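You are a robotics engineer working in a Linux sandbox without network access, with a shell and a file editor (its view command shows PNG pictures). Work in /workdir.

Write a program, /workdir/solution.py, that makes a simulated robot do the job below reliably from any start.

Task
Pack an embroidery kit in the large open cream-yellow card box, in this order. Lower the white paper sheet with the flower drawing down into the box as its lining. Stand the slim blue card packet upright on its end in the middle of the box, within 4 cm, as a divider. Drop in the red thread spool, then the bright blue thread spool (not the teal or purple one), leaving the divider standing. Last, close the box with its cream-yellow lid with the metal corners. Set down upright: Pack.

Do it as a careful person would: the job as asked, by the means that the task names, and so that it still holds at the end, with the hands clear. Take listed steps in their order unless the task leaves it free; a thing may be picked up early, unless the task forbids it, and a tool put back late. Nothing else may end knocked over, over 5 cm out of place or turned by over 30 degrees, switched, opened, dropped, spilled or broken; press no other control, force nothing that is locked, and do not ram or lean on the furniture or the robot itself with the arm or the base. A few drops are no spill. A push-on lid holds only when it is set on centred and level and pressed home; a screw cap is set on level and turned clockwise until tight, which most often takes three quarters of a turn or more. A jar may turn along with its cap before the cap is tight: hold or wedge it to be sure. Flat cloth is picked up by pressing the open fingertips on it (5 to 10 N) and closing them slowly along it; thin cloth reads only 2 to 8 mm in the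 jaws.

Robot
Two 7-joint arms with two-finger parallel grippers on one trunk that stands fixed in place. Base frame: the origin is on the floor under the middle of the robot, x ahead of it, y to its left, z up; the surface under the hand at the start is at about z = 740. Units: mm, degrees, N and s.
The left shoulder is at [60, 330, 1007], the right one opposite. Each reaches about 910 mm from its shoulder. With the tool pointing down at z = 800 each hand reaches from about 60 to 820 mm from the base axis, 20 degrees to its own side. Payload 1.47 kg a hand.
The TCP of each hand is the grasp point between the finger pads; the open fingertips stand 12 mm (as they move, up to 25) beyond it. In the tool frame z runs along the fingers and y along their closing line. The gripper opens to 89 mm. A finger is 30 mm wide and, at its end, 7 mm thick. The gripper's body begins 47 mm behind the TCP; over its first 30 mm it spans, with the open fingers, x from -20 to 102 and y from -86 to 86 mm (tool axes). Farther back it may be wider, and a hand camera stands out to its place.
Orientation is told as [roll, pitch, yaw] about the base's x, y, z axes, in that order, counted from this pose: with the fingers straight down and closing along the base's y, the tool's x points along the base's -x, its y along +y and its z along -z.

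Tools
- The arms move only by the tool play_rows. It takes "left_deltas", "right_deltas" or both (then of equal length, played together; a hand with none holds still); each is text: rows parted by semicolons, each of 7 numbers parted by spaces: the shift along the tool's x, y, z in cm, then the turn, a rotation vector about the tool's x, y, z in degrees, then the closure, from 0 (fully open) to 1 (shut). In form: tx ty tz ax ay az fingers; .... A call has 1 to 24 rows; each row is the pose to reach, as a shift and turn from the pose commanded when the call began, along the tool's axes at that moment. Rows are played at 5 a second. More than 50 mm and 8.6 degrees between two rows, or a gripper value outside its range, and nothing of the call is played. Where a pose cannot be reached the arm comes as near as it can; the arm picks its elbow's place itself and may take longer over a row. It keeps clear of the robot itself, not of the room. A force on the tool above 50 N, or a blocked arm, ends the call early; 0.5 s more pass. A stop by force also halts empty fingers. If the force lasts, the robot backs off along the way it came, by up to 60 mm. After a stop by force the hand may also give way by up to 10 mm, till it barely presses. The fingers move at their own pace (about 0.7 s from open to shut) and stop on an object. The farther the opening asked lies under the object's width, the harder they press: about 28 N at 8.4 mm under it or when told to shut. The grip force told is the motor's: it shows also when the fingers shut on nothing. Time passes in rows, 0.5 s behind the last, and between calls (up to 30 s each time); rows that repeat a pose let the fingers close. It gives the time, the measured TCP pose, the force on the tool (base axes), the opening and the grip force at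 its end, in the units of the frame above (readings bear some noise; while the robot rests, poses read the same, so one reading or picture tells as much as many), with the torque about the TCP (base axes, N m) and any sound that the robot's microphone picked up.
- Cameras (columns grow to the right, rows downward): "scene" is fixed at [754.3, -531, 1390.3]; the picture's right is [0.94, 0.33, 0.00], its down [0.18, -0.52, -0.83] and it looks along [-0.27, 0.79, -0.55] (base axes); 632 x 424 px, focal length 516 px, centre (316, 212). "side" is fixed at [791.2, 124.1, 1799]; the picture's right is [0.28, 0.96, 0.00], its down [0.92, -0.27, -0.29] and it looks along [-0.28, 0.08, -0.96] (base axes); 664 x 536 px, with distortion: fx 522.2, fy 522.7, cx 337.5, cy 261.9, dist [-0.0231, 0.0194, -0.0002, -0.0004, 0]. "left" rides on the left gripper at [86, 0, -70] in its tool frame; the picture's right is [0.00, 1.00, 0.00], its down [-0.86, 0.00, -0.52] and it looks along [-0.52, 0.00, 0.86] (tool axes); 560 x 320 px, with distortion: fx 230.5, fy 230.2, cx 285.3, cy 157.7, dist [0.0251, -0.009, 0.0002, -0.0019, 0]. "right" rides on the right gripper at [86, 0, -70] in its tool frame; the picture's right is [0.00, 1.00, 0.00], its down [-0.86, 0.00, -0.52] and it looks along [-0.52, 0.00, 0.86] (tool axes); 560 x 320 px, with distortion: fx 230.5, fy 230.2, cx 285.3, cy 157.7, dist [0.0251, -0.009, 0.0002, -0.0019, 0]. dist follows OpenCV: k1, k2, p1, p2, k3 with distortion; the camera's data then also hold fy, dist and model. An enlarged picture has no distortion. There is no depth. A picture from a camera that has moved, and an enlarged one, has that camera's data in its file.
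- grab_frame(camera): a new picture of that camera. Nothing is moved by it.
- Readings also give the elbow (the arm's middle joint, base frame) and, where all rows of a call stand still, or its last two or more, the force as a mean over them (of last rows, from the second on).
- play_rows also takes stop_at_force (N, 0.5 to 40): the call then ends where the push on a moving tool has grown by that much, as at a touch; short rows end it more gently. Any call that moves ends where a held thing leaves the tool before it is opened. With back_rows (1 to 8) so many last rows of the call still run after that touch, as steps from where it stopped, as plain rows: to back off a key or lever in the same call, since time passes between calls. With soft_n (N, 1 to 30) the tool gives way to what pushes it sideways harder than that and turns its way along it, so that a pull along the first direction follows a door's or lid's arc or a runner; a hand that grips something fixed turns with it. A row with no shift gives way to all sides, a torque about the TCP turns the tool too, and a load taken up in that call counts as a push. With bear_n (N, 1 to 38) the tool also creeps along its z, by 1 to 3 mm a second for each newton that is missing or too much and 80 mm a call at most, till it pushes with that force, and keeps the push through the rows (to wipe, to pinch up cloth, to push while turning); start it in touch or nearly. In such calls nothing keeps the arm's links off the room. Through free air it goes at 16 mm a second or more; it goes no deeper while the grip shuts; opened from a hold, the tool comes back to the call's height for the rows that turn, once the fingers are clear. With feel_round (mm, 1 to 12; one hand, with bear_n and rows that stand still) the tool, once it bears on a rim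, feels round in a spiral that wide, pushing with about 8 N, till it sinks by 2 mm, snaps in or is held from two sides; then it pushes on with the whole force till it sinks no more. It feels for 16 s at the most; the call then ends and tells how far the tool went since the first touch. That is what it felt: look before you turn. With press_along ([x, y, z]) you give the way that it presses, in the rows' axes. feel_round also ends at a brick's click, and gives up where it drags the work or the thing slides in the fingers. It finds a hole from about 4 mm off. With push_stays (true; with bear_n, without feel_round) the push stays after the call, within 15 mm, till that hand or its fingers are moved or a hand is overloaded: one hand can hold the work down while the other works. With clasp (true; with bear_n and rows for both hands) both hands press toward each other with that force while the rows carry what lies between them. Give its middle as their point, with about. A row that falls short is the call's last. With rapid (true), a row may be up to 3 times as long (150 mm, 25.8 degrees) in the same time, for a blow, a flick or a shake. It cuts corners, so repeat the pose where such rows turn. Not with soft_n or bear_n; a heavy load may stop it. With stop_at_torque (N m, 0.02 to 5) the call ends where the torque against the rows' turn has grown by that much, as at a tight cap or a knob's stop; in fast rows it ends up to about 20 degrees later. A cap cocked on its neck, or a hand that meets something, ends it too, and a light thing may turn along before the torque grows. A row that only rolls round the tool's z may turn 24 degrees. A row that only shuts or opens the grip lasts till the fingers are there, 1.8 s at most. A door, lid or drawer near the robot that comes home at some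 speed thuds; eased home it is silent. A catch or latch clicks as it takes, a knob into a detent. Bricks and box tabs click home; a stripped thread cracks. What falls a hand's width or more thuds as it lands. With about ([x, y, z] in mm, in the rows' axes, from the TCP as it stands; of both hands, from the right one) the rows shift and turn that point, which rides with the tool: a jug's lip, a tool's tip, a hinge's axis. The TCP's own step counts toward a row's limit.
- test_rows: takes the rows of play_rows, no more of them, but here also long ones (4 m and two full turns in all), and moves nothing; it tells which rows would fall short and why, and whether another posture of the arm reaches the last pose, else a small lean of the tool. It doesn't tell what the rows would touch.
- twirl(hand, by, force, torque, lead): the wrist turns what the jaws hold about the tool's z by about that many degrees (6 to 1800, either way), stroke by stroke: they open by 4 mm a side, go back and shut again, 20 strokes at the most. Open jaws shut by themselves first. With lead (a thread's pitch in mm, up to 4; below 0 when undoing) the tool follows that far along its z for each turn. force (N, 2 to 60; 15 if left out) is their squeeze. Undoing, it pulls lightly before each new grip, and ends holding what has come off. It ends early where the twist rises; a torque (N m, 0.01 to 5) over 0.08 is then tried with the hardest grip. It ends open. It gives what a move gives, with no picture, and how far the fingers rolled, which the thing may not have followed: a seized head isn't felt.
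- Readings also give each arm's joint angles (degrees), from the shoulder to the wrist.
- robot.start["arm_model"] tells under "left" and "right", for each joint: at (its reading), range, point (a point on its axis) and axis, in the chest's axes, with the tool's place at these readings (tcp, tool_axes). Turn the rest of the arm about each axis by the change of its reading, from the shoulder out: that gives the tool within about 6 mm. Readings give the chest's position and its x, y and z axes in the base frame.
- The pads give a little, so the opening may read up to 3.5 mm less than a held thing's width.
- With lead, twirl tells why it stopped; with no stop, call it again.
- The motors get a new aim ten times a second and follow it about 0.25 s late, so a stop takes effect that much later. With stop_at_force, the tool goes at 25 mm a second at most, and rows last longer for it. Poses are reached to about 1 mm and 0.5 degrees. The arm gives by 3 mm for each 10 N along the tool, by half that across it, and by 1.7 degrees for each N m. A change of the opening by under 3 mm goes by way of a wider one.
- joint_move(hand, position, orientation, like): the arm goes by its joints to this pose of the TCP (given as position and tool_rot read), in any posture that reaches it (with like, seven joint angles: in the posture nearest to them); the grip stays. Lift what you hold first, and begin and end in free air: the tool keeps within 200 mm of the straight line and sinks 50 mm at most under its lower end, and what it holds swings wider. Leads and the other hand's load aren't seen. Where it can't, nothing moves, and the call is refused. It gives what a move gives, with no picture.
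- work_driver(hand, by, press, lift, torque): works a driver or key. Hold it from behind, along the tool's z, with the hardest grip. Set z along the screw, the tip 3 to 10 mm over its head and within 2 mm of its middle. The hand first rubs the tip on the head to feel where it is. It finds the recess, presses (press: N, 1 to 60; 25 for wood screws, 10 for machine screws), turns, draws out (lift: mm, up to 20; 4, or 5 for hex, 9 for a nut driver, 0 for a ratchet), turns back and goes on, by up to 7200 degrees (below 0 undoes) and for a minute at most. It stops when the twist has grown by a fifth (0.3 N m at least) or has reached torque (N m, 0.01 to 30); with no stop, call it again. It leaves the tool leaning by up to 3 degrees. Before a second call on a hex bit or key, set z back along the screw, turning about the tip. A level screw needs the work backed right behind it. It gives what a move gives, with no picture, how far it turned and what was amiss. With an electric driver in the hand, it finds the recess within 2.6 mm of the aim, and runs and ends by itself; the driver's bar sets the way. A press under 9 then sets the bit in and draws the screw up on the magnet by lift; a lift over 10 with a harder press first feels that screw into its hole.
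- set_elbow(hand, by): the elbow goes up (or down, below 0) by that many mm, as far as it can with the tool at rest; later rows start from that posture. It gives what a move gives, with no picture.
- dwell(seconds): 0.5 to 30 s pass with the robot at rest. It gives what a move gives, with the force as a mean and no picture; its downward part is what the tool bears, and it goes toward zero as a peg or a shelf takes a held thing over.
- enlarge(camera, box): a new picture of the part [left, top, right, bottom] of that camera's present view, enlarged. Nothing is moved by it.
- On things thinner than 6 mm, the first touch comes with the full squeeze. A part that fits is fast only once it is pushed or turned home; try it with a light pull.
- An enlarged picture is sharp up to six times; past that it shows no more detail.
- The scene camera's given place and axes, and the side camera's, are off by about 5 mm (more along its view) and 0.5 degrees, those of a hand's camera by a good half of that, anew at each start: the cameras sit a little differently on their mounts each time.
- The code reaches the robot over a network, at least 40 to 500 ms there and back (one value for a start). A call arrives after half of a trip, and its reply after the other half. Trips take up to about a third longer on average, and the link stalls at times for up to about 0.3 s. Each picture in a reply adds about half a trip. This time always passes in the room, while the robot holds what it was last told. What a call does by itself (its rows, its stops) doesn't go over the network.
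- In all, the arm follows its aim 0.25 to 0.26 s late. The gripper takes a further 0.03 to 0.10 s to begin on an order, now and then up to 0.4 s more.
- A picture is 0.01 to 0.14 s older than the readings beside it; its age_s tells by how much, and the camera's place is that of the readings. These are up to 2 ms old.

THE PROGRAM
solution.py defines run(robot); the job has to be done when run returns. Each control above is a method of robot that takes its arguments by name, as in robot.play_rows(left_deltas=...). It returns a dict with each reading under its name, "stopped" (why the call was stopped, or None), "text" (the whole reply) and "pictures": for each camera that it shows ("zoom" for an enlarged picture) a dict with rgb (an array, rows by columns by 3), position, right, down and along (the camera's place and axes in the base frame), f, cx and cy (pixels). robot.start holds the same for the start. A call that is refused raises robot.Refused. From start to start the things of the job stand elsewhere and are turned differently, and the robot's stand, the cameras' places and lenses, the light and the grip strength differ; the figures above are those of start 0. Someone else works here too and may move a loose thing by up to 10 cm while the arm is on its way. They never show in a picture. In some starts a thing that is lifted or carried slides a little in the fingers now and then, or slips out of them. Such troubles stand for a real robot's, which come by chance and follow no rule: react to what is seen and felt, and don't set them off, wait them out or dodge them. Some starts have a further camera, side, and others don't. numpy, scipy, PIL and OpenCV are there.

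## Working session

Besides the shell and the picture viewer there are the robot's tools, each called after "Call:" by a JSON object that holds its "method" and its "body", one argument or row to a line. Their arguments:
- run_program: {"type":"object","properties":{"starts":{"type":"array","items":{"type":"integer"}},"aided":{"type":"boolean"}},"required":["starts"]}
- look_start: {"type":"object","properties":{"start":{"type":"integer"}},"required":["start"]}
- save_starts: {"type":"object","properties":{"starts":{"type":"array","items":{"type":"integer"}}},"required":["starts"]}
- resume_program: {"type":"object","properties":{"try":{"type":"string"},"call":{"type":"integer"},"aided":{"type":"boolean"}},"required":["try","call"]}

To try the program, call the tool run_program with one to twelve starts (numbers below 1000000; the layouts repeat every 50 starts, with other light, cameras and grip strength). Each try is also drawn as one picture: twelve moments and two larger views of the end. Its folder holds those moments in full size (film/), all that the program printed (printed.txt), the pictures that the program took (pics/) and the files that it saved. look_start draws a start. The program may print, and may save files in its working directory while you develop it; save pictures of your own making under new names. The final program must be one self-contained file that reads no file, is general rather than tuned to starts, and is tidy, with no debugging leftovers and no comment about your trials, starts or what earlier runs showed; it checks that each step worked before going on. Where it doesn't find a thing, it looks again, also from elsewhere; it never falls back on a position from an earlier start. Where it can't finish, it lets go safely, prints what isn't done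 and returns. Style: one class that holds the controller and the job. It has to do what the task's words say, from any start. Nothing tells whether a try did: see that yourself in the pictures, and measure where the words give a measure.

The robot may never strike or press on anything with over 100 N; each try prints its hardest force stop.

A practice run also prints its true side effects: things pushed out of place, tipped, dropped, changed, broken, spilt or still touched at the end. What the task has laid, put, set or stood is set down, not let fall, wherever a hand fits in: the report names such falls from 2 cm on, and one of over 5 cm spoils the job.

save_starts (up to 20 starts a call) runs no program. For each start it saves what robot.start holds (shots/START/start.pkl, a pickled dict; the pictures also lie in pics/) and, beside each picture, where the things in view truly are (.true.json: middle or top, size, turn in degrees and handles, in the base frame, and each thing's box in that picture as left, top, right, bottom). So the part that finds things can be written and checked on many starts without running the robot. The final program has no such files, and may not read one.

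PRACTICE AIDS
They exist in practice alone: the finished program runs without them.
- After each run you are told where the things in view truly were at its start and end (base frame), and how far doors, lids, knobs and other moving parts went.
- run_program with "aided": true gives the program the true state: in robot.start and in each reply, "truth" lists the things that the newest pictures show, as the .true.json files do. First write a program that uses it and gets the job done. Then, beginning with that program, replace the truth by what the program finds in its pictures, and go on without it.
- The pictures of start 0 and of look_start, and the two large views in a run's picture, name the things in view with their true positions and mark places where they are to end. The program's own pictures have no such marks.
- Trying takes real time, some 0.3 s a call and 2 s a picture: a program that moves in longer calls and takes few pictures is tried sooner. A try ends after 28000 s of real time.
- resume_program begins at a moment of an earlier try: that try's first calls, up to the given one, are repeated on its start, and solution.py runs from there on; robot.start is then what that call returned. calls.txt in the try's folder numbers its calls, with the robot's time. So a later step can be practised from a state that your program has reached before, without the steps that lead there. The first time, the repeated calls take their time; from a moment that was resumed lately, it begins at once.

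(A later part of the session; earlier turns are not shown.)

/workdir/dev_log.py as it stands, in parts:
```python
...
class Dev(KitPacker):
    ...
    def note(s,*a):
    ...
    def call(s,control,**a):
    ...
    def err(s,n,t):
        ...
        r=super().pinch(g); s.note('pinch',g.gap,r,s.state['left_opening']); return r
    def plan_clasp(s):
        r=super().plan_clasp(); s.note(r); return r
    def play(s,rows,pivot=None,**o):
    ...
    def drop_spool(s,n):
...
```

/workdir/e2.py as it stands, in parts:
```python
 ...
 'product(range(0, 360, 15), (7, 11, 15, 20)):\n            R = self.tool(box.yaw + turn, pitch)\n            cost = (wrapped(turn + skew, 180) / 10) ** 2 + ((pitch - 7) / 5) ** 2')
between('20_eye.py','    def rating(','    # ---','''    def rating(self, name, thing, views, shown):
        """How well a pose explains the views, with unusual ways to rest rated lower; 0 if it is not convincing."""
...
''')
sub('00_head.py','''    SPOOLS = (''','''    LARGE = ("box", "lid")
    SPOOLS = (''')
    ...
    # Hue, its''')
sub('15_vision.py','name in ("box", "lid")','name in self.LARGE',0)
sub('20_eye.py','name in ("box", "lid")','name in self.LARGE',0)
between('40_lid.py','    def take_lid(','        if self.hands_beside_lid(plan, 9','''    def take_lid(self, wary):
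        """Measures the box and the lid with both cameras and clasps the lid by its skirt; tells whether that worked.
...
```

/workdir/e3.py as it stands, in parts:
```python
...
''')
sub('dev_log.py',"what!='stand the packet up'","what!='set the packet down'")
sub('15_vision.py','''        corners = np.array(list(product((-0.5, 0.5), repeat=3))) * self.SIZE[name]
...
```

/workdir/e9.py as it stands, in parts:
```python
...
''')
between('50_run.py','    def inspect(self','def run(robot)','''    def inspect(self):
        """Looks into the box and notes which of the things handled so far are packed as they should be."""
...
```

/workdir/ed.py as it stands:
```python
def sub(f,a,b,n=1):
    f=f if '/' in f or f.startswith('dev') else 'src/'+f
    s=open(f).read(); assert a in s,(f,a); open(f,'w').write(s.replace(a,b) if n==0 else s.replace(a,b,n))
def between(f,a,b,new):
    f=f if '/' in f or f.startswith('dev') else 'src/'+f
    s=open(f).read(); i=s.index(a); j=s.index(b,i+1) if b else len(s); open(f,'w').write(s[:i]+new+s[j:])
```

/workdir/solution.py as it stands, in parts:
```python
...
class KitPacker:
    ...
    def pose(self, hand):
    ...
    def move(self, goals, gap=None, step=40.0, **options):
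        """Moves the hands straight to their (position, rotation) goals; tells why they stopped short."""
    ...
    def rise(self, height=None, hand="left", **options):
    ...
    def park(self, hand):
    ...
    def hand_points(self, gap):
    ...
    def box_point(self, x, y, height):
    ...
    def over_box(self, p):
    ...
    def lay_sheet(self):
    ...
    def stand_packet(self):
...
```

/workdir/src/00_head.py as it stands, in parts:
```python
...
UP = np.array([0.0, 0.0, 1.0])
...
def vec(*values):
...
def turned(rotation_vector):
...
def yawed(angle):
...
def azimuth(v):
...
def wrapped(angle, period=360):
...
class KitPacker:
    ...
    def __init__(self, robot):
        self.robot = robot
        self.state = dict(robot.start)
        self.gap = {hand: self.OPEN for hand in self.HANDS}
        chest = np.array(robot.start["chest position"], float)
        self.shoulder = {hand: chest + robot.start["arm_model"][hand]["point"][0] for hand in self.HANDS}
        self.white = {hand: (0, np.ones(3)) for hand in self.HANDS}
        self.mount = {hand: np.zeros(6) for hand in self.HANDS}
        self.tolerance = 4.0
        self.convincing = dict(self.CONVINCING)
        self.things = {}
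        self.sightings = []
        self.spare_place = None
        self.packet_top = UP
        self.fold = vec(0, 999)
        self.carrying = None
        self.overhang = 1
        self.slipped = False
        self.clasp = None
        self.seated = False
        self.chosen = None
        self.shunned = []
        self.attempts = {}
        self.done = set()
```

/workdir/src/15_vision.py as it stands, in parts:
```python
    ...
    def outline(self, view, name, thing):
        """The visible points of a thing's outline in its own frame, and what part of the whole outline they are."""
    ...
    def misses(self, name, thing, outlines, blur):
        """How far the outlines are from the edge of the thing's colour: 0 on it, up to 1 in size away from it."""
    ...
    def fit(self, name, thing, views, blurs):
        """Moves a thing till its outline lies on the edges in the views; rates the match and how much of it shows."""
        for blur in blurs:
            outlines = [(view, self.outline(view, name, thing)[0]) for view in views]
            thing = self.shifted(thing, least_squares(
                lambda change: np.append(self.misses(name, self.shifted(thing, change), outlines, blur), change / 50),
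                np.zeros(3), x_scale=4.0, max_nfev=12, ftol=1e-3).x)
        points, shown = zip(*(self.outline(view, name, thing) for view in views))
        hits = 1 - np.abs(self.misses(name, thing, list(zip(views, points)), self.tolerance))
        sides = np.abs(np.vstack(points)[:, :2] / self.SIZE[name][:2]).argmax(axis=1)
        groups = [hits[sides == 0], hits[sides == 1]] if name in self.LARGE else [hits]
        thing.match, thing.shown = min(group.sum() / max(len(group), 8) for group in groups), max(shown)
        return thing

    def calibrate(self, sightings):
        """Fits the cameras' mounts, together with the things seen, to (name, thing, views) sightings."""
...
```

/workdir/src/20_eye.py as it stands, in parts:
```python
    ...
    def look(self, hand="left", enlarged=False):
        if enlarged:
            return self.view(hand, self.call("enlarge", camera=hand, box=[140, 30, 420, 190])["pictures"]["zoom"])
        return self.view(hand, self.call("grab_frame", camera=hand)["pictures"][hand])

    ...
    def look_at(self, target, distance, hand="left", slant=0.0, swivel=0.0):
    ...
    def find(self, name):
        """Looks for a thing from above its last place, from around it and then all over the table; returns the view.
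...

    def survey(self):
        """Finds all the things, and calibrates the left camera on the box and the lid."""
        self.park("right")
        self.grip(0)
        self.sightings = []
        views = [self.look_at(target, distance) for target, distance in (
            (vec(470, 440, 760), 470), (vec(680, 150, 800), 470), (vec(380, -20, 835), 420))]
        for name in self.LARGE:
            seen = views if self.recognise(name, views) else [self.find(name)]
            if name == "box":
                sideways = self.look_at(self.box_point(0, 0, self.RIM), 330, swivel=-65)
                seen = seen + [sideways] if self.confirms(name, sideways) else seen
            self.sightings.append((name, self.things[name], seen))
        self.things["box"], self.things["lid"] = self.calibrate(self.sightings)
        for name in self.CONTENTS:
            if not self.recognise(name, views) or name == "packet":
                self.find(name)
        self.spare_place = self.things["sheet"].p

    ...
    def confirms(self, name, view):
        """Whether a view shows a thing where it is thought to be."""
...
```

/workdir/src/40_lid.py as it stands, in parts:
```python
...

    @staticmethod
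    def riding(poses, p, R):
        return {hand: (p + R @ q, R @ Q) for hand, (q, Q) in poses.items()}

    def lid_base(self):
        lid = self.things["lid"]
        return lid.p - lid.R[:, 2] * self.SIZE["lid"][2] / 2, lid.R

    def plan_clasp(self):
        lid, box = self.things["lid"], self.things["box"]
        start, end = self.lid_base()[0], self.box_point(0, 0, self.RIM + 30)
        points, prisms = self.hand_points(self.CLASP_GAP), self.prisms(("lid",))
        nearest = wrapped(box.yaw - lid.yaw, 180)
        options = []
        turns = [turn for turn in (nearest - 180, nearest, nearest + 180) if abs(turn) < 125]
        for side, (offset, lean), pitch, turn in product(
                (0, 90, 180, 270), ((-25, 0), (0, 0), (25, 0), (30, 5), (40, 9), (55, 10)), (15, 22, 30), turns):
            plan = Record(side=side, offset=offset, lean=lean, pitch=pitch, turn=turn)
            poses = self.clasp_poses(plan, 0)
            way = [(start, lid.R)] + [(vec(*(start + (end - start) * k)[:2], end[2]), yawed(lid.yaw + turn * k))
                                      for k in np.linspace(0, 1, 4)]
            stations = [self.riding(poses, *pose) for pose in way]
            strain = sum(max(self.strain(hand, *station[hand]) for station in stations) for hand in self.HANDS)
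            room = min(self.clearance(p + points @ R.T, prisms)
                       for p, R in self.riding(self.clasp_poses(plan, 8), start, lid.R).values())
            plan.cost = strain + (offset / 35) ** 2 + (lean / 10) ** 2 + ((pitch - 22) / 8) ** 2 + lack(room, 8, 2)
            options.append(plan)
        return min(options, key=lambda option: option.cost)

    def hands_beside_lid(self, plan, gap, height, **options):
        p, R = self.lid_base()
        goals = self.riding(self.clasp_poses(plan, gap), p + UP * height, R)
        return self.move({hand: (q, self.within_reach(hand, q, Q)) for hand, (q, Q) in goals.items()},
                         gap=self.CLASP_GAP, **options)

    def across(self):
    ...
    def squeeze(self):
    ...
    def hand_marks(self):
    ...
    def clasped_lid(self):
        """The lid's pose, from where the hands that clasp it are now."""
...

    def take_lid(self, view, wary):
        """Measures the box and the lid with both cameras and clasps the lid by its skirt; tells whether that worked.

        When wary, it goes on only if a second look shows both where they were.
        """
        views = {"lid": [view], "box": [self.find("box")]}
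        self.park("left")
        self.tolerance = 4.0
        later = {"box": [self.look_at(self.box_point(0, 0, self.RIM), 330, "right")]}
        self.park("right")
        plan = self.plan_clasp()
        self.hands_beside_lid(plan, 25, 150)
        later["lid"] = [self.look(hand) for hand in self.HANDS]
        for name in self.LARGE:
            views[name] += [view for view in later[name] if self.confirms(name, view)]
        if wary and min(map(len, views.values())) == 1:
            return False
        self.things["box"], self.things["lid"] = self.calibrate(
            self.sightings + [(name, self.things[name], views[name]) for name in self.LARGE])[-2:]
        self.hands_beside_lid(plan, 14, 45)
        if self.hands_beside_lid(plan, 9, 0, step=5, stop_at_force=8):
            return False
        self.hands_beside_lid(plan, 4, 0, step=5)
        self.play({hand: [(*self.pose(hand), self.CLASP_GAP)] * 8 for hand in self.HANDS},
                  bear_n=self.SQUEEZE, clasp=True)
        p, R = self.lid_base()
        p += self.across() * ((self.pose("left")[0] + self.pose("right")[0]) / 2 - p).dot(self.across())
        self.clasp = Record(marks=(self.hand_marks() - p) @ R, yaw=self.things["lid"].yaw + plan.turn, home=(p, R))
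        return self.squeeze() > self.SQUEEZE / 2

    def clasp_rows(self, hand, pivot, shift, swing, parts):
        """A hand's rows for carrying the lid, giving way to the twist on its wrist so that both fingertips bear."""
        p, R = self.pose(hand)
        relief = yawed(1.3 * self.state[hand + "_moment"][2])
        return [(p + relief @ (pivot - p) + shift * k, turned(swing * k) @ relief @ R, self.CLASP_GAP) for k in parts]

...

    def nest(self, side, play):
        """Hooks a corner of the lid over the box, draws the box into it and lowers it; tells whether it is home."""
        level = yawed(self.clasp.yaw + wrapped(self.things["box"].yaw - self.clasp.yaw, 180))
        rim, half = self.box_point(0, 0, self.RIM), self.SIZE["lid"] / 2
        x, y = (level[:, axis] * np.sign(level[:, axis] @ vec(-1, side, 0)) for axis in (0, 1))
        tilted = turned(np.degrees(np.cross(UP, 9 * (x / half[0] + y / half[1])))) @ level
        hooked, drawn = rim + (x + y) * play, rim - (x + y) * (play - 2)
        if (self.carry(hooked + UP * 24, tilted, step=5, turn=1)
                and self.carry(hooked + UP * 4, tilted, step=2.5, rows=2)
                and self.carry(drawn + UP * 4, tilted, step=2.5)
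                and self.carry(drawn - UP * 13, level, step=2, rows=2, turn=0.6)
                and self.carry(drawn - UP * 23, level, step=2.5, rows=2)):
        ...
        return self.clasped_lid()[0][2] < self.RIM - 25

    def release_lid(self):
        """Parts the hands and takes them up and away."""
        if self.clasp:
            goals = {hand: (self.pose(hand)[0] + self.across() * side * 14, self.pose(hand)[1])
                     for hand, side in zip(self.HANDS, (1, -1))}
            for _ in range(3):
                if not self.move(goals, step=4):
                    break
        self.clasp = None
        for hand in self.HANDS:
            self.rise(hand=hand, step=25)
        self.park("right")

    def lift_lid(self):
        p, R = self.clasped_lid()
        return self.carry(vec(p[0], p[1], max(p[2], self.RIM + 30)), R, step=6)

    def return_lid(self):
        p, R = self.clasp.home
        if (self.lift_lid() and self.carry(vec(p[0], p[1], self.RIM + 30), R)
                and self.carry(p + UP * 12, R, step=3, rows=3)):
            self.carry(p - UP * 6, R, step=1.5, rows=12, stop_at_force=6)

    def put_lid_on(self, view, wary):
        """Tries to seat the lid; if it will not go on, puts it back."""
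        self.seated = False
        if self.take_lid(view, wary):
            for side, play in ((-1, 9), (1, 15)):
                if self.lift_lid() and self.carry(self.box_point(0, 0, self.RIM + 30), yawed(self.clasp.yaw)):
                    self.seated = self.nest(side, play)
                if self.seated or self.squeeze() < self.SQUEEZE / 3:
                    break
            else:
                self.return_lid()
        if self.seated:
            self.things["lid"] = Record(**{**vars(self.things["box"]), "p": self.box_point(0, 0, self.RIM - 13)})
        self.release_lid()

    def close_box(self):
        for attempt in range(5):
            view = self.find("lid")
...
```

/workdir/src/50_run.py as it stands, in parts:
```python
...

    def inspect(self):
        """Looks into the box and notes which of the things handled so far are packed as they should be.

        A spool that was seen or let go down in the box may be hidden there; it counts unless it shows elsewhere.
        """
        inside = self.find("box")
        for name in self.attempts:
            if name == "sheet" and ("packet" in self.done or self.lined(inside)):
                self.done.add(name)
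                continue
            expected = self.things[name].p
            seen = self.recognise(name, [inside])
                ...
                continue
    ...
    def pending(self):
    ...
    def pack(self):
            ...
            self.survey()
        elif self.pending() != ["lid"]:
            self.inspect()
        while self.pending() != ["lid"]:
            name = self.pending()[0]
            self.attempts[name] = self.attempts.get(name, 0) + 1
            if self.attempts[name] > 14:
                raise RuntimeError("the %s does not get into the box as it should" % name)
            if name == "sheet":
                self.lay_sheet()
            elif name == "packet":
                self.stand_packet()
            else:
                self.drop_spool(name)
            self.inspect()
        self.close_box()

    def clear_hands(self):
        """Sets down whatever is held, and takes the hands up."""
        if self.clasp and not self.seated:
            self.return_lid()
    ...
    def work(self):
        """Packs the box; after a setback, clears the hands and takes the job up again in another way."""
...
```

```bash
cd /workdir && rm -rf src_v6 && cp -r src src_v6 && cat > e14.py <<'EOF'
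from ed import *
between('15_vision.py','    @staticmethod\n    def shifted','        points, shown = zip(','''    @staticmethod
    def shifted(thing, change):
        """A thing moved by x and y and, as far as they are given, by a yaw, a height and two tilts."""
        x, y, yaw, z, *tilt = (*change, 0, 0, 0, 0)[:6]
        R = yawed(yaw) @ thing.R
        return Record(p=thing.p + vec(x, y, z), R=turned([*tilt, 0]) @ R if any(tilt) else R, yaw=thing.yaw + yaw)

    def fit(self, name, thing, views, blurs, freedoms=3):
        """Moves a thing till its outline lies on the edges in the views; rates the match and how much of it shows."""
        for blur in blurs:
            outlines = [(view, self.outline(view, name, thing)[0]) for view in views]
            thing = self.shifted(thing, least_squares(
                lambda change: np.append(self.misses(name, self.shifted(thing, change), outlines, blur), change / 50),
                np.zeros(freedoms), x_scale=4.0, max_nfev=12, ftol=1e-3).x)
''')
sub('00_head.py','''        self.seated = False
''','''        self.lid_home = None
''')
sub('20_eye.py','''    def survey(self):''','''    def study_lid(self):
        """Looks at the lid from three sides where the hands have left it, and fits its pose with height and tilt."""
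        left = self.things["lid"]
        views = [self.look_at(vec(*left.p[:2], self.RIM), 390, "left", slant, swivel)
                 for slant, swivel in ((12, 55), (0, 0), (12, -55))]
        guesses = [Record(p=vec(*left.p[:2], self.RIM - below), R=yawed(left.yaw), yaw=left.yaw)
                   for below in (-10, 13, 35, 60)]
        lid = max((self.fit("lid", guess, views, (10, 6, 3, 1.5), freedoms=6) for guess in guesses),
                  key=lambda thing: thing.match)
        if lid.match > 0.6 * self.convincing["lid"]:
            self.things["lid"] = lid
        else:
            self.find("lid")

    def survey(self):''')
between('40_lid.py','    def plan_clasp(self):','        options = []','''    def plan_clasp(self, goal):
        """The places of the hands on the lid, and its turn, that strain the arms least on the way to a goal."""
        lid = self.things["lid"]
        start, end = self.lid_base()[0], vec(*goal.p[:2], self.RIM + 30)
        points, prisms = self.hand_points(self.CLASP_GAP), self.prisms(("lid",))
        nearest = wrapped(goal.yaw - lid.yaw, 180)
''')
sub('40_lid.py','p + UP * height, R)','p + R[:, 2] * height, R)')
between('40_lid.py','    def take_lid(self','    def clasp_rows','''    def measure_for_closing(self, wary):
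        """Measures the lid and the box with both cameras; returns a plan for the clasp, with the hands above the lid.

        When wary, it does so only if a second look shows both where they were.
        """
        views = {name: [self.find(name)] for name in ("lid", "box")}
        self.park("left")
        self.tolerance = 4.0
        later = {"box": [self.look_at(self.box_point(0, 0, self.RIM), 330, "right")]}
        self.park("right")
        plan = self.plan_clasp(self.things["box"])
        self.hands_beside_lid(plan, 25, 150)
        later["lid"] = [self.look(hand) for hand in self.HANDS]
        for name in self.LARGE:
            views[name] += [view for view in later[name] if self.confirms(name, view)]
        if wary and min(map(len, views.values())) == 1:
            return None
        self.things["box"], self.things["lid"] = self.calibrate(
            self.sightings + [(name, self.things[name], views[name]) for name in self.LARGE])[-2:]
        self.lid_home = self.things["lid"]
        return plan

    def take_lid(self, plan, home_yaw):
        """Clasps the lid by its skirt; tells whether that worked. At the given yaw it can be laid back."""
        if (self.hands_beside_lid(plan, 14, 45)
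                or self.hands_beside_lid(plan, 9, 0, step=5, stop_at_force=8)):
            return False
        self.hands_beside_lid(plan, 4, 0, step=5)
        self.play({hand: [(*self.pose(hand), self.CLASP_GAP)] * 8 for hand in self.HANDS},
                  bear_n=self.SQUEEZE, clasp=True)
        p, R = self.lid_base()
        p += self.across() * ((self.pose("left")[0] + self.pose("right")[0]) / 2 - p).dot(self.across())
        self.clasp = Record(marks=(self.hand_marks() - p) @ R, home_yaw=home_yaw)
        return self.squeeze() > self.SQUEEZE / 2

''')
sub('40_lid.py','def nest(self, side, play):','def nest(self, yaw, side, play):')
sub('40_lid.py','level = yawed(self.clasp.yaw + wrapped(self.things["box"].yaw - self.clasp.yaw, 180))','level = yawed(yaw + wrapped(self.things["box"].yaw - yaw, 180))')
between('40_lid.py','    def release_lid(self):',None,'''    def release_lid(self):
        """Parts the hands, noting where they leave the lid, and takes them up and away."""
        if self.clasp:
            p, R = self.clasped_lid()
            self.things["lid"] = Record(p=p + R[:, 2] * self.SIZE["lid"][2] / 2, R=R, yaw=azimuth(R[:, 0]))
            goals = {hand: (self.pose(hand)[0] + self.across() * side * 14, self.pose(hand)[1])
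                     for hand, side in zip(self.HANDS, (1, -1))}
            for _ in range(3):
                if not self.move(goals, step=4):
                    break
        self.clasp = None
        for hand in self.HANDS:
            self.rise(hand=hand, step=25)
        self.park("right")

    def lift_lid(self):
        """Raises the clasped lid till its lowest corner clears the rim; tells whether that worked."""
        p, R = self.clasped_lid()
        sag = np.abs(R[2, :2]) @ self.SIZE["lid"][:2] / 2
        return self.carry(vec(*p[:2], max(p[2], self.RIM + 30, self.RIM + 12 + sag)), R, step=6)

    def return_lid(self):
        """Lays the clasped lid back where it was taken from."""
        p, R = self.lid_home.p - UP * self.SIZE["lid"][2] / 2, yawed(self.clasp.home_yaw)
        if (self.lift_lid() and self.carry(vec(*p[:2], self.RIM + 30), R)
                and self.carry(p + UP * 12, R, step=3, rows=3)):
            self.carry(p - UP * 6, R, step=1.5, rows=12, stop_at_force=6)

    def close_box(self):
        """Tries to seat the lid; if it will not go on, lays it back."""
        plan = self.measure_for_closing(wary=self.attempts["lid"] == 1)
        if plan and self.take_lid(plan, self.lid_home.yaw):
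            yaw = self.lid_home.yaw + plan.turn
            for side, play in ((-1, 9), (1, 15)):
                seated = (self.lift_lid() and self.carry(self.box_point(0, 0, self.RIM + 30), yawed(yaw))
                          and self.nest(yaw, side, play))
                if seated or self.squeeze() < self.SQUEEZE / 3:
                    break
            else:
                self.return_lid()
        self.release_lid()

    def check_lid(self):
        """Tells whether the lid is seen to sit on the box. One that lies askew is fetched back to where it was."""
        for _ in range(4):
            self.study_lid()
            lid = self.things["lid"]
            if lid.R[2, 2] > np.cos(np.radians(3.5)) and lid.p[2] < self.RIM - 6:
                self.things["lid"], self.lid_home = Record(p=lid.p, R=yawed(lid.yaw), yaw=lid.yaw), None
                return self.over_box(lid.p)
            self.park("left")
            plan = self.plan_clasp(self.lid_home)
            self.hands_beside_lid(plan, 25, 120)
            if self.take_lid(plan, lid.yaw + plan.turn):
                self.return_lid()
            self.release_lid()
        raise RuntimeError("the lid lies askew")
''')
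between('50_run.py','    def inspect(self):','            if name == "sheet" and','''    def inspect(self):
        """Looks at the box and notes which of the things handled so far are packed as they should be.

        A spool that was seen or let go down in the box may be hidden there; it counts unless it shows elsewhere.
        """
        if self.lid_home and self.check_lid():
            self.done.add("lid")
            return
        inside = self.find("box")
        for name in filter(self.attempts.get, self.CONTENTS):
''')
between('50_run.py','        elif self.pending() != ["lid"]:','    def clear_hands','''        else:
            self.inspect()
        while self.pending():
            name = self.pending()[0]
            self.attempts[name] = self.attempts.get(name, 0) + 1
            if self.attempts[name] > (6 if name == "lid" else 14):
                raise RuntimeError("the %s does not get to its place" % name)
            if name == "sheet":
                self.lay_sheet()
            elif name == "packet":
                self.stand_packet()
            elif name == "lid":
                self.close_box()
            else:
                self.drop_spool(name)
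            self.inspect()

''')
sub('50_run.py','if self.clasp and not self.seated:','if self.clasp and self.squeeze() > self.SQUEEZE / 3:')
sub('dev_log.py','''    def plan_clasp(s):
        r=super().plan_clasp(); s.note(r); return r''','''    def plan_clasp(s,g):
        r=super().plan_clasp(g); s.note(r); return r
    def study_lid(s):
        t0=time.process_time(); super().study_lid(); t=s.things['lid']; T=s.truth.get('lid')
        s.note('STUDY lid',s.n,t.p,round(t.yaw),'tilt',np.degrees(np.arccos(t.R[2,2])),'true',T and T.tilt,'m',t.match,'s',t.shown,'err',s.err('lid',t),'cpu',time.process_time()-t0)''')
EOF
python e14.py && awk 'length>120{print FILENAME": "FNR}' src/*.py; grep -n "seated" src/*.py
cat > x21.py <<'EOF'

class Only(Dev):
    fell=False
    def carry(s,p,R,**o):
        p0,R0=s.clasped_lid()
        if s.fell or np.linalg.norm((p-p0)[:2])<100: return super().carry(p,R,**o)
        s.fell=True; rng=np.random.default_rng(int(s.truth['box'].p.sum()+s.truth['packet'].p.sum())+SEED); f=rng.uniform(*RANGE)
        swing=Rotation.from_matrix(R@R0.T).as_rotvec(degrees=True)
        super().carry(p0+(p-p0)*f,turned(swing*f)@R0); a=s.across()
        s.play({h:[(s.pose(h)[0]+a*k*25,s.pose(h)[1],s.CLASP_GAP)]*4 for h,k in zip(s.HANDS,(1,-1))})
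        s.call('dwell',seconds=1); s.call('grab_frame',camera='scene'); t=s.truth['lid']; print('f %.2f'%f,'landed',t.p,'tilt',t.tilt,end='; '); s.note('DROPPED'); return False
    def survey(s):
        super().survey(); s.done=set(s.CONTENTS)
        for n in s.CONTENTS: s.things[n]=s.shifted(s.things[n],(s.things['box'].p-s.things[n].p)[:2])
SEED=0; RANGE=(0.2,1.0)
def run(robot):
    d=Only(robot)
    try: d.work()
    except Exception as e:
        d.note(traceback.format_exc()); print('CRASH',repr(e))
    print('lid-box',d.truth['lid'].p-d.truth['box'].p,d.truth['lid'].tilt,d.attempts)
EOF
cat src/*.py dev_log.py x21.py > solution.py && python -c "import solution"
```

```text
src/40_lid.py:172:                seated = (self.lift_lid() and self.carry(self.box_point(0, 0, self.RIM + 30), yawed(yaw))
src/40_lid.py:174:                if seated or self.squeeze() < self.SQUEEZE / 3:
```

Call:
{"method": "run_program", "body": {
  "starts": [150,151,153,156,158,159,161,173],
  "aided": true
}}

```text
start 150: the program ran to its end; ended at 271 s after 134 calls; force stops 0; side effects: none; picture: runs/065_start150/film.png
truly, at the start (base frame, mm): pattern sheet middle [480.0, 300.0, 740.0]; cream storage box middle [740.0, 220.0, 802.0], turned 0.0 degrees; bead pack middle [566.0, 535.0, 795.0], turned 170.0 degrees; cream storage box top [740.0, 220.0, 744.0], turned 0.0 degrees; thread spool middle [450.0, 450.0, 755.0], turned -105.0 degrees; thread spool middle [450.0, 530.0, 755.0], turned -105.0 degrees; cream storage box lid middle [430.0, 0.0, 835.0], turned 0.0 degrees; archive box lid middle [430.0, 0.0, 806.0], turned 0.0 degrees; archive box middle [430.0, 0.0, 778.0], turned 0.0 degrees
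truly, at the end (base frame, mm): pattern sheet middle [480.0, 300.0, 740.0]; cream storage box middle [752.0, 227.0, 802.0], turned 0.0 degrees; bead pack middle [566.0, 535.0, 795.0], turned 170.0 degrees; cream storage box top [752.0, 227.0, 744.0], turned 0.0 degrees; thread spool middle [450.0, 450.0, 755.0], turned -105.0 degrees; thread spool middle [450.0, 530.0, 755.0], turned -105.0 degrees; cream storage box lid middle [752.0, 227.0, 851.0], turned 0.0 degrees
truly, parts that move: teal iron dial turns from 0 (shut) to 270 (open) degrees: 0 at the start, 0 to 0 on the way, 0 at the end
f 0.23 landed [506.  55. 816.] tilt 10; The kit is packed and the box is closed.
lid-box [ 0.  0. 49.] 0 {'lid': 2}

start 151: the program ran to its end; ended at 247 s after 138 calls; force stops 0; side effects: none; picture: runs/065_start151/film.png
truly, at the start (base frame, mm): pattern sheet middle [480.0, 250.0, 740.0]; cream storage box middle [729.0, 134.0, 802.0], turned 13.0 degrees; bead pack middle [428.0, 536.0, 795.0], turned 161.0 degrees; cream storage box top [729.0, 134.0, 744.0], turned 13.0 degrees; thread spool middle [450.0, 400.0, 755.0], turned -105.0 degrees; thread spool middle [450.0, 480.0, 755.0], turned -105.0 degrees; cream storage box lid middle [430.0, -50.0, 835.0], turned 0.0 degrees; archive box lid middle [430.0, -50.0, 806.0], turned 0.0 degrees; archive box middle [430.0, -50.0, 778.0], turned 0.0 degrees
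truly, at the end (base frame, mm): pattern sheet middle [480.0, 250.0, 740.0]; cream storage box middle [741.0, 144.0, 802.0], turned 13.0 degrees; bead pack middle [428.0, 536.0, 795.0], turned 161.0 degrees; cream storage box top [741.0, 144.0, 744.0], turned 13.0 degrees; thread spool middle [450.0, 400.0, 755.0], turned -105.0 degrees; thread spool middle [450.0, 480.0, 755.0], turned -105.0 degrees; cream storage box lid middle [742.0, 145.0, 851.0], turned 13.0 degrees; lint roller middle [610.0, 660.0, 766.0], turned -85.0 degrees
truly, parts that move: teal iron dial turns from 0 (shut) to 270 (open) degrees: 0 at the start, 0 to 0 on the way, 0 at the end
f 0.97 landed [713. 137. 879.] tilt 10; The kit is packed and the box is closed.
lid-box [ 1.  1. 49.] 0 {'lid': 2}

start 153: the program ran to its end; ended at 263 s after 136 calls; force stops 0; side effects: none; picture: runs/065_start153/film.png
truly, at the start (base frame, mm): pattern sheet middle [430.0, 300.0, 740.0]; cream storage box middle [694.0, 172.0, 802.0], turned -6.0 degrees; bead pack middle [317.0, 538.0, 795.0], turned 60.0 degrees; cream storage box top [694.0, 172.0, 744.0], turned -6.0 degrees; thread spool middle [400.0, 450.0, 755.0], turned -105.0 degrees; thread spool middle [400.0, 530.0, 755.0], turned -105.0 degrees; cream storage box lid middle [380.0, 0.0, 835.0], turned 0.0 degrees; archive box lid middle [380.0, 0.0, 806.0], turned 0.0 degrees; archive box middle [380.0, 0.0, 778.0], turned 0.0 degrees; lint roller middle [560.0, 710.0, 766.0], turned -85.0 degrees
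truly, at the end (base frame, mm): pattern sheet middle [430.0, 300.0, 740.0]; cream storage box middle [702.0, 178.0, 802.0], turned -6.0 degrees; bead pack middle [317.0, 538.0, 795.0], turned 60.0 degrees; cream storage box top [702.0, 178.0, 744.0], turned -6.0 degrees; thread spool middle [400.0, 450.0, 755.0], turned -105.0 degrees; thread spool middle [400.0, 530.0, 755.0], turned -105.0 degrees; cream storage box lid middle [703.0, 178.0, 851.0], turned -6.0 degrees; lint roller middle [560.0, 710.0, 766.0], turned -85.0 degrees
truly, parts that move: teal iron dial turns from 0 (shut) to 270 (open) degrees: 0 at the start, 0 to 0 on the way, 0 at the end
f 0.52 landed [537.  88. 865.] tilt 10; The kit is packed and the box is closed.
lid-box [ 1.  0. 49.] 0 {'lid': 2}

start 156: the program ran to its end; ended at 279 s after 140 calls; force stops 0; side effects: none; picture: runs/065_start156/film.png
truly, at the start (base frame, mm): pattern sheet middle [430.0, 250.0, 740.0]; cream storage box middle [710.0, 131.0, 802.0], turned -179.0 degrees; bead pack middle [480.0, 507.0, 795.0], turned -162.0 degrees; cream storage box top [710.0, 131.0, 744.0], turned -179.0 degrees; thread spool middle [400.0, 400.0, 755.0], turned -105.0 degrees; thread spool middle [400.0, 480.0, 755.0], turned -105.0 degrees; cream storage box lid middle [380.0, -50.0, 835.0], turned 0.0 degrees; archive box lid middle [380.0, -50.0, 806.0], turned 0.0 degrees; archive box middle [380.0, -50.0, 778.0], turned 0.0 degrees
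truly, at the end (base frame, mm): pattern sheet middle [430.0, 250.0, 740.0]; cream storage box middle [719.0, 139.0, 802.0], turned -179.0 degrees; bead pack middle [480.0, 507.0, 795.0], turned -162.0 degrees; cream storage box top [719.0, 139.0, 744.0], turned -179.0 degrees; thread spool middle [400.0, 400.0, 755.0], turned -105.0 degrees; thread spool middle [400.0, 480.0, 755.0], turned -105.0 degrees; cream storage box lid middle [720.0, 138.0, 851.0], turned 1.0 degrees; lint roller middle [560.0, 660.0, 766.0], turned -85.0 degrees
truly, parts that move: teal iron dial turns from 0 (shut) to 270 (open) degrees: 0 at the start, 0 to 0 on the way, 0 at the end
f 0.75 landed [622.  84. 871.] tilt 11; The kit is packed and the box is closed.
lid-box [ 1. -1. 49.] 0 {'lid': 2}

start 158: the program ran to its end; ended at 273 s after 130 calls; force stops 0; side effects: none; picture: runs/065_start158/film.png
truly, at the start (base frame, mm): pattern sheet middle [380.0, 300.0, 740.0]; cream storage box middle [636.0, 159.0, 802.0], turned 177.0 degrees; bead pack middle [586.0, 497.0, 795.0], turned -71.0 degrees; cream storage box top [636.0, 159.0, 744.0], turned 177.0 degrees; thread spool middle [350.0, 450.0, 755.0], turned -105.0 degrees; thread spool middle [350.0, 530.0, 755.0], turned -105.0 degrees; cream storage box lid middle [330.0, 0.0, 835.0], turned 0.0 degrees; archive box lid middle [330.0, 0.0, 806.0], turned 0.0 degrees; archive box middle [330.0, 0.0, 778.0], turned 0.0 degrees; lint roller middle [510.0, 710.0, 766.0], turned -85.0 degrees
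truly, at the end (base frame, mm): pattern sheet middle [380.0, 300.0, 740.0]; cream storage box middle [644.0, 165.0, 802.0], turned 176.0 degrees; bead pack middle [586.0, 497.0, 795.0], turned -71.0 degrees; cream storage box top [644.0, 165.0, 744.0], turned 176.0 degrees; thread spool middle [350.0, 450.0, 755.0], turned -105.0 degrees; thread spool middle [350.0, 530.0, 755.0], turned -105.0 degrees; cream storage box lid middle [644.0, 166.0, 851.0], turned -4.0 degrees; lint roller middle [510.0, 710.0, 766.0], turned -85.0 degrees
truly, parts that move: teal iron dial turns from 0 (shut) to 270 (open) degrees: 0 at the start, 0 to 0 on the way, 0 at the end
f 0.29 landed [419.  46. 859.] tilt 11; The kit is packed and the box is closed.
lid-box [ 0.  1. 49.] 0 {'lid': 2}

start 159: the program ran to its end; ended at 291 s after 157 calls; force stops 0; side effects: none; picture: runs/065_start159/film.png
truly, at the start (base frame, mm): pattern sheet middle [430.0, 200.0, 740.0]; cream storage box middle [679.0, 151.0, 802.0], turned 95.0 degrees; bead pack middle [424.0, 570.0, 795.0], turned -133.0 degrees; cream storage box top [679.0, 151.0, 744.0], turned 95.0 degrees; thread spool middle [400.0, 350.0, 755.0], turned -105.0 degrees; thread spool middle [400.0, 430.0, 755.0], turned -105.0 degrees; cream storage box lid middle [380.0, -100.0, 835.0], turned 0.0 degrees; archive box lid middle [380.0, -100.0, 806.0], turned 0.0 degrees; archive box middle [380.0, -100.0, 778.0], turned 0.0 degrees; lint roller middle [560.0, 610.0, 766.0], turned -85.0 degrees; sponge middle [650.0, 560.0, 756.0]
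truly, at the end (base frame, mm): pattern sheet middle [430.0, 200.0, 740.0]; cream storage box middle [682.0, 157.0, 802.0], turned 96.0 degrees; bead pack middle [424.0, 570.0, 795.0], turned -133.0 degrees; cream storage box top [682.0, 157.0, 744.0], turned 96.0 degrees; thread spool middle [400.0, 350.0, 755.0], turned -105.0 degrees; thread spool middle [400.0, 430.0, 755.0], turned -105.0 degrees; cream storage box lid middle [683.0, 157.0, 851.0], turned -84.0 degrees; lint roller middle [560.0, 610.0, 766.0], turned -85.0 degrees; sponge middle [650.0, 560.0, 756.0]
truly, parts that move: teal iron dial turns from 0 (shut) to 270 (open) degrees: 0 at the start, 0 to 0 on the way, 0 at the end
f 0.59 landed [550.  42. 859.] tilt 11; The kit is packed and the box is closed.
lid-box [ 1.  0. 49.] 0 {'lid': 2}

start 161: the program ran to its end; ended at 436 s after 206 calls; force stops 0; side effects: none; picture: runs/065_start161/film.png
truly, at the start (base frame, mm): pattern sheet middle [430.0, 250.0, 740.0]; cream storage box middle [690.0, 170.0, 802.0], turned 0.0 degrees; bead pack middle [524.0, 502.0, 795.0], turned -145.0 degrees; cream storage box top [690.0, 170.0, 744.0], turned 0.0 degrees; thread spool middle [400.0, 400.0, 755.0], turned -105.0 degrees; thread spool middle [400.0, 480.0, 755.0], turned -105.0 degrees; cream storage box lid middle [380.0, -50.0, 835.0], turned 0.0 degrees; archive box lid middle [380.0, -50.0, 806.0], turned 0.0 degrees; archive box middle [380.0, -50.0, 778.0], turned 0.0 degrees
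truly, at the end (base frame, mm): pattern sheet middle [430.0, 250.0, 740.0]; cream storage box middle [728.0, 151.0, 802.0], turned 7.0 degrees; bead pack middle [524.0, 502.0, 795.0], turned -145.0 degrees; cream storage box top [728.0, 151.0, 744.0], turned 7.0 degrees; thread spool middle [400.0, 400.0, 755.0], turned -105.0 degrees; thread spool middle [400.0, 480.0, 755.0], turned -105.0 degrees; cream storage box lid middle [728.0, 151.0, 851.0], turned 7.0 degrees; lint roller middle [560.0, 660.0, 766.0], turned -85.0 degrees
truly, parts that move: teal iron dial turns from 0 (shut) to 270 (open) degrees: 0 at the start, 0 to 0 on the way, 0 at the end
f 0.85 landed [641. 139. 875.] tilt 11; Setback: the lid lies askew.
The kit is packed and the box is closed.
lid-box [ 0.  0. 49.] 0 {'lid': 2}

start 173: the program ran to its end; ended at 329 s after 170 calls; force stops 0; side effects: cream box was pushed out of place; picture: runs/065_start173/film.png
truly, at the start (base frame, mm): pattern sheet middle [380.0, 300.0, 740.0]; cream storage box middle [639.0, 251.0, 802.0], turned 88.0 degrees; bead pack middle [302.0, 361.0, 795.0], turned 106.0 degrees; cream storage box top [639.0, 251.0, 744.0], turned 88.0 degrees; thread spool middle [350.0, 450.0, 755.0], turned -105.0 degrees; thread spool middle [350.0, 530.0, 755.0], turned -105.0 degrees; cream storage box lid middle [330.0, 0.0, 835.0], turned 0.0 degrees; archive box lid middle [330.0, 0.0, 806.0], turned 0.0 degrees; archive box middle [330.0, 0.0, 778.0], turned 0.0 degrees; lint roller middle [510.0, 710.0, 766.0], turned -85.0 degrees; sponge middle [600.0, 660.0, 756.0]
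truly, at the end (base frame, mm): pattern sheet middle [380.0, 300.0, 740.0]; cream storage box middle [655.0, 172.0, 802.0], turned 83.0 degrees; bead pack middle [302.0, 361.0, 795.0], turned 106.0 degrees; cream storage box top [655.0, 172.0, 744.0], turned 83.0 degrees; thread spool middle [350.0, 450.0, 755.0], turned -105.0 degrees; thread spool middle [350.0, 530.0, 755.0], turned -105.0 degrees; cream storage box lid middle [656.0, 173.0, 851.0], turned 83.0 degrees; lint roller middle [510.0, 710.0, 766.0], turned -85.0 degrees
truly, parts that move: teal iron dial turns from 0 (shut) to 270 (open) degrees: 0 at the start, 0 to 0 on the way, 0 at the end
f 0.48 landed [484.  89. 858.] tilt 11; The kit is packed and the box is closed.
lid-box [ 1.  1. 49.] 0 {'lid': 2}
```

```bash
cd /workdir && grep -h "STUDY" runs/065_*/log.txt | cut -c1-140; for s in 161 173; do echo == $s; awk '/DROPPED/{f=1} f' runs/065_start$s/log.txt | grep -v "see \|DONE" | head -32 | sed 's/np.float64//g' | cut -c1-150; done
```

```text
 101.8 #48 STUDY lid 13 [506.1  55.9 814.9] 1 tilt 8.22 true 10 m 0.67 s 0.73 err [ 0.1  0.9 -1.1  0.1] cpu 0.24
 162.8 #78 STUDY lid 16 [431.5   0.1 835.9] 0 tilt 0.57 true 0 m 0.78 s 0.72 err [-0.5  0.1  0.9  0.5] cpu 0.21
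 267.2 #133 STUDY lid 25 [752.4 227.9 850.3] 0 tilt 1.47 true 0 m 0.86 s 0.68 err [ 0.4  0.9 -0.7  0.4] cpu 0.23
  96.2 #52 STUDY lid 13 [714.1 138.3 878.1] 13 tilt 9.91 true 10 m 0.88 s 0.7 err [ 1.1  1.3 -0.9 -0.5] cpu 0.24
 155.6 #85 STUDY lid 16 [433.  -47.4 835.7] 0 tilt 0.48 true 0 m 0.76 s 0.72 err [-0.   1.6  0.7 -0.1] cpu 0.22
 243.4 #137 STUDY lid 25 [742.8 146.2 850.3] 14 tilt 1.13 true 0 m 0.85 s 0.71 err [ 0.8  1.2 -0.7  0.6] cpu 0.23
 103.3 #50 STUDY lid 13 [537.2  88.6 865.5] 176 tilt 9.72 true 10 m 0.53 s 0.69 err [ 0.2  0.6  0.5 -0.3] cpu 0.23
 161.3 #81 STUDY lid 16 [380.9   1.3 835.7] 181 tilt 0.72 true 0 m 0.77 s 0.72 err [-1.1  1.3  0.7  0.6] cpu 0.22
 258.8 #135 STUDY lid 25 [703.4 178.5 850.9] 174 tilt 0.5 true 0 m 0.85 s 0.69 err [ 0.4  0.5 -0.1  0.3] cpu 0.23
 109.6 #53 STUDY lid 13 [622.1  85.4 870.6] 0 tilt 11.15 true 11 m 0.49 s 0.7 err [ 0.1  1.4 -0.4  1. ] cpu 0.27
 174.2 #85 STUDY lid 16 [382.7 -48.8 835.8] 0 tilt 0.46 true 0 m 0.82 s 0.73 err [-0.3  0.2  0.8  0.2] cpu 0.22
 274.5 #139 STUDY lid 25 [720.7 139.  851.2] 1 tilt 0.6 true 0 m 0.87 s 0.73 err [0.7 1.  0.2 0. ] cpu 0.22
 104.8 #48 STUDY lid 13 [418.4  47.4 859.6] 179 tilt 10.23 true 11 m 0.54 s 0.72 err [-0.6  1.4  0.6 -0.3] cpu 0.23
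 165.7 #77 STUDY lid 16 [330.6   1.1 836.2] -180 tilt 0.69 true 0 m 0.79 s 0.72 err [-1.4  1.1  1.2  0.1] cpu 0.23
 268.5 #129 STUDY lid 25 [643.5 166.3 850.9] 176 tilt 0.17 true 0 m 0.88 s 0.72 err [-0.5  0.3 -0.1  0.4] cpu 0.22
 105.7 #54 STUDY lid 13 [550.5  39.  858.4] 56 tilt 10.09 true 11 m 0.43 s 0.69 err [ 0.5 -3.  -0.6  0.6] cpu 0.24
 183.9 #97 STUDY lid 16 [ 380.2 -104.2  836.8] -179 tilt 0.64 true 0 m 0.66 s 0.74 err [-0.8 -1.2  1.8  0. ] cpu 0.24
 287.3 #156 STUDY lid 25 [684.  156.7 850.9] -84 tilt 1.11 true 0 m 0.84 s 0.69 err [ 1.  -0.3 -0.1  0.1] cpu 0.23
 111.5 #53 STUDY lid 13 [649.6 145.8 902.1] -3 tilt 13.2 true 11 m 0.38 s 0.7 err [ 8.6  6.8 27.1 -1.3] cpu 0.28
 146.8 #69 STUDY lid 16 [652.6 171.  882.1] -5 tilt 14.62 true 9 m 0.34 s 0.71 err [ 10.6 -10.   20.1  -4.5] cpu 0.26
 185.3 #85 STUDY lid 19 [656.6 223.6 886.2] 0 tilt 13.17 true 9 m 0.33 s 0.68 err [ 9.6  4.6 24.2  3.2] cpu 0.28
 224.2 #101 STUDY lid 22 [662.9 186.7 878.6] 5 tilt 14.36 true 9 m 0.36 s 0.72 err [ 7.9  8.7 16.6  3.9] cpu 0.3
 262.6 #118 STUDY lid 25 [666.8 139.5 861.9] 7 tilt 10.03 true 9 m 0.45 s 0.72 err [ 0.8 -0.5 -0.1  1.1] cpu 0.29
 328.1 #151 STUDY lid 28 [381.6 -49.6 836.8] 0 tilt 0.86 true 0 m 0.71 s 0.74 err [-0.4  0.4  1.8  0.3] cpu 0.22
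 431.9 #205 STUDY lid 37 [729.1 151.  851.6] 7 tilt 0.71 true 0 m 0.88 s 0.72 err [1.1 0.  0.6 0.3] cpu 0.22
 148.7 #80 STUDY lid 20 [484.5  88.9 858.5] 31 tilt 10.57 true 11 m 0.45 s 0.7 err [ 0.5 -0.1  0.5  0.2] cpu 0.23
 212.1 #111 STUDY lid 23 [332.3   1.5 836.2] 0 tilt 0.47 true 0 m 0.73 s 0.72 err [ 0.3  0.5  1.2 -0.1] cpu 0.24
 324.8 #169 STUDY lid 32 [657.9 173.7 851.5] 83 tilt 0.79 true 0 m 0.85 s 0.69 err [ 1.9  0.7  0.5 -0.5] cpu 0.23
== 161
  91.5 #43 DROPPED
 111.5 #53 STUDY lid 13 [649.6 145.8 902.1] -3 tilt 13.2 true 11 m 0.38 s 0.7 err [ 8.6  6.8 27.1 -1.3] cpu 0.28
 115.7 #54 namespace(side=90, offset=0, lean=0, pitch=22, turn=(3.1723050637594525), cost=0.0)
 127.5 #59    TRUE box [691. 179. 802.] -1.0 tilt 0
 127.5 #59    TRUE lid [642. 181. 862.] -1.0 tilt 9
 146.8 #69 STUDY lid 16 [652.6 171.  882.1] -5 tilt 14.62 true 9 m 0.34 s 0.71 err [ 10.6 -10.   20.1  -4.5] cpu 0.26
 150.9 #70 namespace(side=90, offset=-25, lean=0, pitch=22, turn=(5.375996701408411), cost=(7.699650989674814))
 164.4 #75    TRUE box [697. 215. 802.] -3.0 tilt 0
 164.4 #75    TRUE lid [647. 219. 862.] -3.0 tilt 9
 185.3 #85 STUDY lid 19 [656.6 223.6 886.2] 0 tilt 13.17 true 9 m 0.33 s 0.68 err [ 9.6  4.6 24.2  3.2] cpu 0.28
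 190.1 #86 namespace(side=90, offset=25, lean=0, pitch=22, turn=(-0.27350856001622503), cost=0.5102040816326531)
 202.7 #91    TRUE box [704. 181. 802.] 1.0 tilt 0
 202.7 #91    TRUE lid [655. 178. 862.] 1.0 tilt 9
 224.2 #101 STUDY lid 22 [662.9 186.7 878.6] 5 tilt 14.36 true 9 m 0.36 s 0.72 err [ 7.9  8.7 16.6  3.9] cpu 0.3
 228.2 #102 namespace(side=90, offset=25, lean=0, pitch=22, turn=(-5.017906324291658), cost=(0.8434201707195451))
 241.4 #107    TRUE box [715. 146. 802.] 6.0 tilt 0
 241.4 #107    TRUE lid [666. 140. 862.] 6.0 tilt 9
 250.6 #111 SETBACK check_lid < inspect < inspect < pack < work the lid lies askew
 262.6 #118 STUDY lid 25 [666.8 139.5 861.9] 7 tilt 10.03 true 9 m 0.45 s 0.72 err [ 0.8 -0.5 -0.1  1.1] cpu 0.29
 266.5 #119 namespace(side=90, offset=40, lean=9, pitch=15, turn=(-7.220218232957933), cost=(52.59565822281463))
 278.4 #124    TRUE box [718. 145. 802.] 6.0 tilt 0
 278.4 #124    TRUE lid [669. 139. 862.] 7.0 tilt 9
 280.4 #125    TRUE lid [670. 138. 893.] 7.0 tilt 9
 280.4 #125 carry [670.2 137.7 877.5] sq 21.21 [-1.1  0.  -1.7] d 344.82 [ 42   6 -16] [-43  -2  13] 64.5 64.1
 282.1 #126    TRUE lid [669. 139. 913.] 6.0 tilt 9
 282.1 #126 carry [669.6 138.6 898. ] sq 21.92 [ 0.6 -0.6 -2.7] d 344.89 [39 -6 -9] [-43  11  13] 64.5 64.1
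 284.1 #127    TRUE lid [620. 106. 914.] 6.0 tilt 8
 284.1 #127 carry [619.5 106.  898.1] sq 22.42 [-0.9 -0.4 -1.6] d 344.6 [36  8  9] [-40  -7  12] 64.5 64.1
 286.1 #128    TRUE lid [569.  74. 913.] 4.0 tilt 6
 286.1 #128 carry [568.5  73.9 897.8] sq 24.14 [ 0.3 -1.4 -1.4] d 344.91 [35  1  5] [-39  -2  -2] 64.5 64.1
 288.1 #129    TRUE lid [519.  42. 912.] 3.0 tilt 4
 288.1 #129 carry [517.6  42.1 896.2] sq 22.35 [ 0.5  0.5 -0.9] d 344.84 [39  4  4] [-35   1  -2] 64.5 64.1
== 173
 127.6 #70 DROPPED
 148.7 #80 STUDY lid 20 [484.5  88.9 858.5] 31 tilt 10.57 true 11 m 0.45 s 0.7 err [ 0.5 -0.1  0.5  0.2] cpu 0.23
 153.0 #81 namespace(side=90, offset=-25, lean=0, pitch=15, turn=(-31.19560318226288), cost=(5.558398091659049))
 165.7 #86    TRUE lid [487.  84. 858.] 31.0 tilt 11
 167.8 #87    TRUE lid [488.  83. 890.] 31.0 tilt 11
 167.8 #87 carry [490.3  84.2 875.4] sq 21.29 [-0.4 -0.7 -1.4] d 344.86 [31 12  1] [-39 -17  27] 64.6 64.5
 169.6 #88    TRUE lid [487.  84. 914.] 31.0 tilt 11
 169.6 #88 carry [489.9  84.6 899. ] sq 20.95 [-0.5 -0.2 -1.9] d 344.59 [30 20  7] [-26 -19  16] 64.6 64.5
 171.8 #89    TRUE lid [445.  62. 913.] 23.0 tilt 9
 171.8 #89 carry [447.6  62.7 898.2] sq 22.72 [ 0.8 -0.7 -1.5] d 344.57 [33 20 22] [-33 -18   0] 64.6 64.5
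 173.8 #90    TRUE lid [401.  41. 912.] 15.0 tilt 6
 173.8 #90 carry [402.8  40.7 896.8] sq 23.17 [-1.3  0.8 -0.6] d 344.79 [33 20  4] [-34 -24  20] 64.6 64.8
 175.8 #91    TRUE lid [361.  20. 910.] 7.0 tilt 3
 175.8 #91 carry [362.   19.6 895. ] sq 23.56 [ 0.7  0.  -0.5] d 344.96 [34 30 13] [-35 -35   0] 64.9 64.8
 177.9 #92    TRUE lid [329.   2. 909.] 0.0 tilt 1
 177.9 #92 carry [329.1   1.4 894.3] sq 23.1 [ 0.6  0.6 -1.9] d 345.0 [38 18 -3] [-37 -30 -14] 64.5 64.8
 179.3 #93    TRUE lid [329.   1. 901.] 0.0 tilt 1
 179.3 #93 carry [329.6   0.9 886.1] sq 21.85 [-1.3 -0.5 -2.6] d 344.9 [33 18 -2] [-35 -22 -17] 64.5 64.8
 180.8 #94    TRUE lid [329.   1. 892.] 0.0 tilt 1
 180.8 #94 carry [329.5   0.9 877.2] sq 21.7 [-0.5 -0.2 -0.5] d 344.91 [41 19 -6] [-33 -18 -12] 64.5 64.8
 182.3 #95    TRUE lid [329.   1. 884.] 0.0 tilt 1
 182.3 #95 carry [329.7   1.2 868.4] sq 21.9 [-0.1  1.  -2.1] d 344.9 [39 20 -4] [-35 -22  -4] 64.5 64.8
 183.7 #96    TRUE lid [330.   2. 875.] 0.0 tilt 1
 183.7 #96 carry [330.    1.5 860. ] sq 23.84 [-0.1  0.1 -1. ] d 344.7 [37 20 -7] [-37 -19  -2] 64.5 64.8
 185.2 #97    TRUE lid [330.   1. 866.] 0.0 tilt 1
 185.2 #97 carry [330.1   0.9 851.2] sq 22.75 [ 0.4 -0.3 -1.3] d 344.7 [39 22 -3] [-37 -21  -4] 64.5 64.8
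 186.6 #98    TRUE lid [330.   1. 858.] 0.0 tilt 1
 186.6 #98 carry [330.6   0.5 842.6] sq 21.8 [ 0.2 -0.2 -1.1] d 344.9 [39 24 -8] [-38 -22  -4] 64.5 64.8
 188.1 #99    TRUE lid [331.   1. 849.] 0.0 tilt 1
 188.1 #99 carry [330.9   0.8 833.4] sq 23.5 [-0.2 -0.4  0.3] d 345.11 [34 23  4] [-37 -26   5] 64.7 64.8
 189.1 #100    TRUE lid [331.   1. 846.] 0.0 tilt 1
 189.1 #100 carry [330.9   0.6 831.1] sq 22.9 [ 0.2  0.  -0.5] d 344.91 [37 16  0] [-40 -20   2] 64.7 64.8
```

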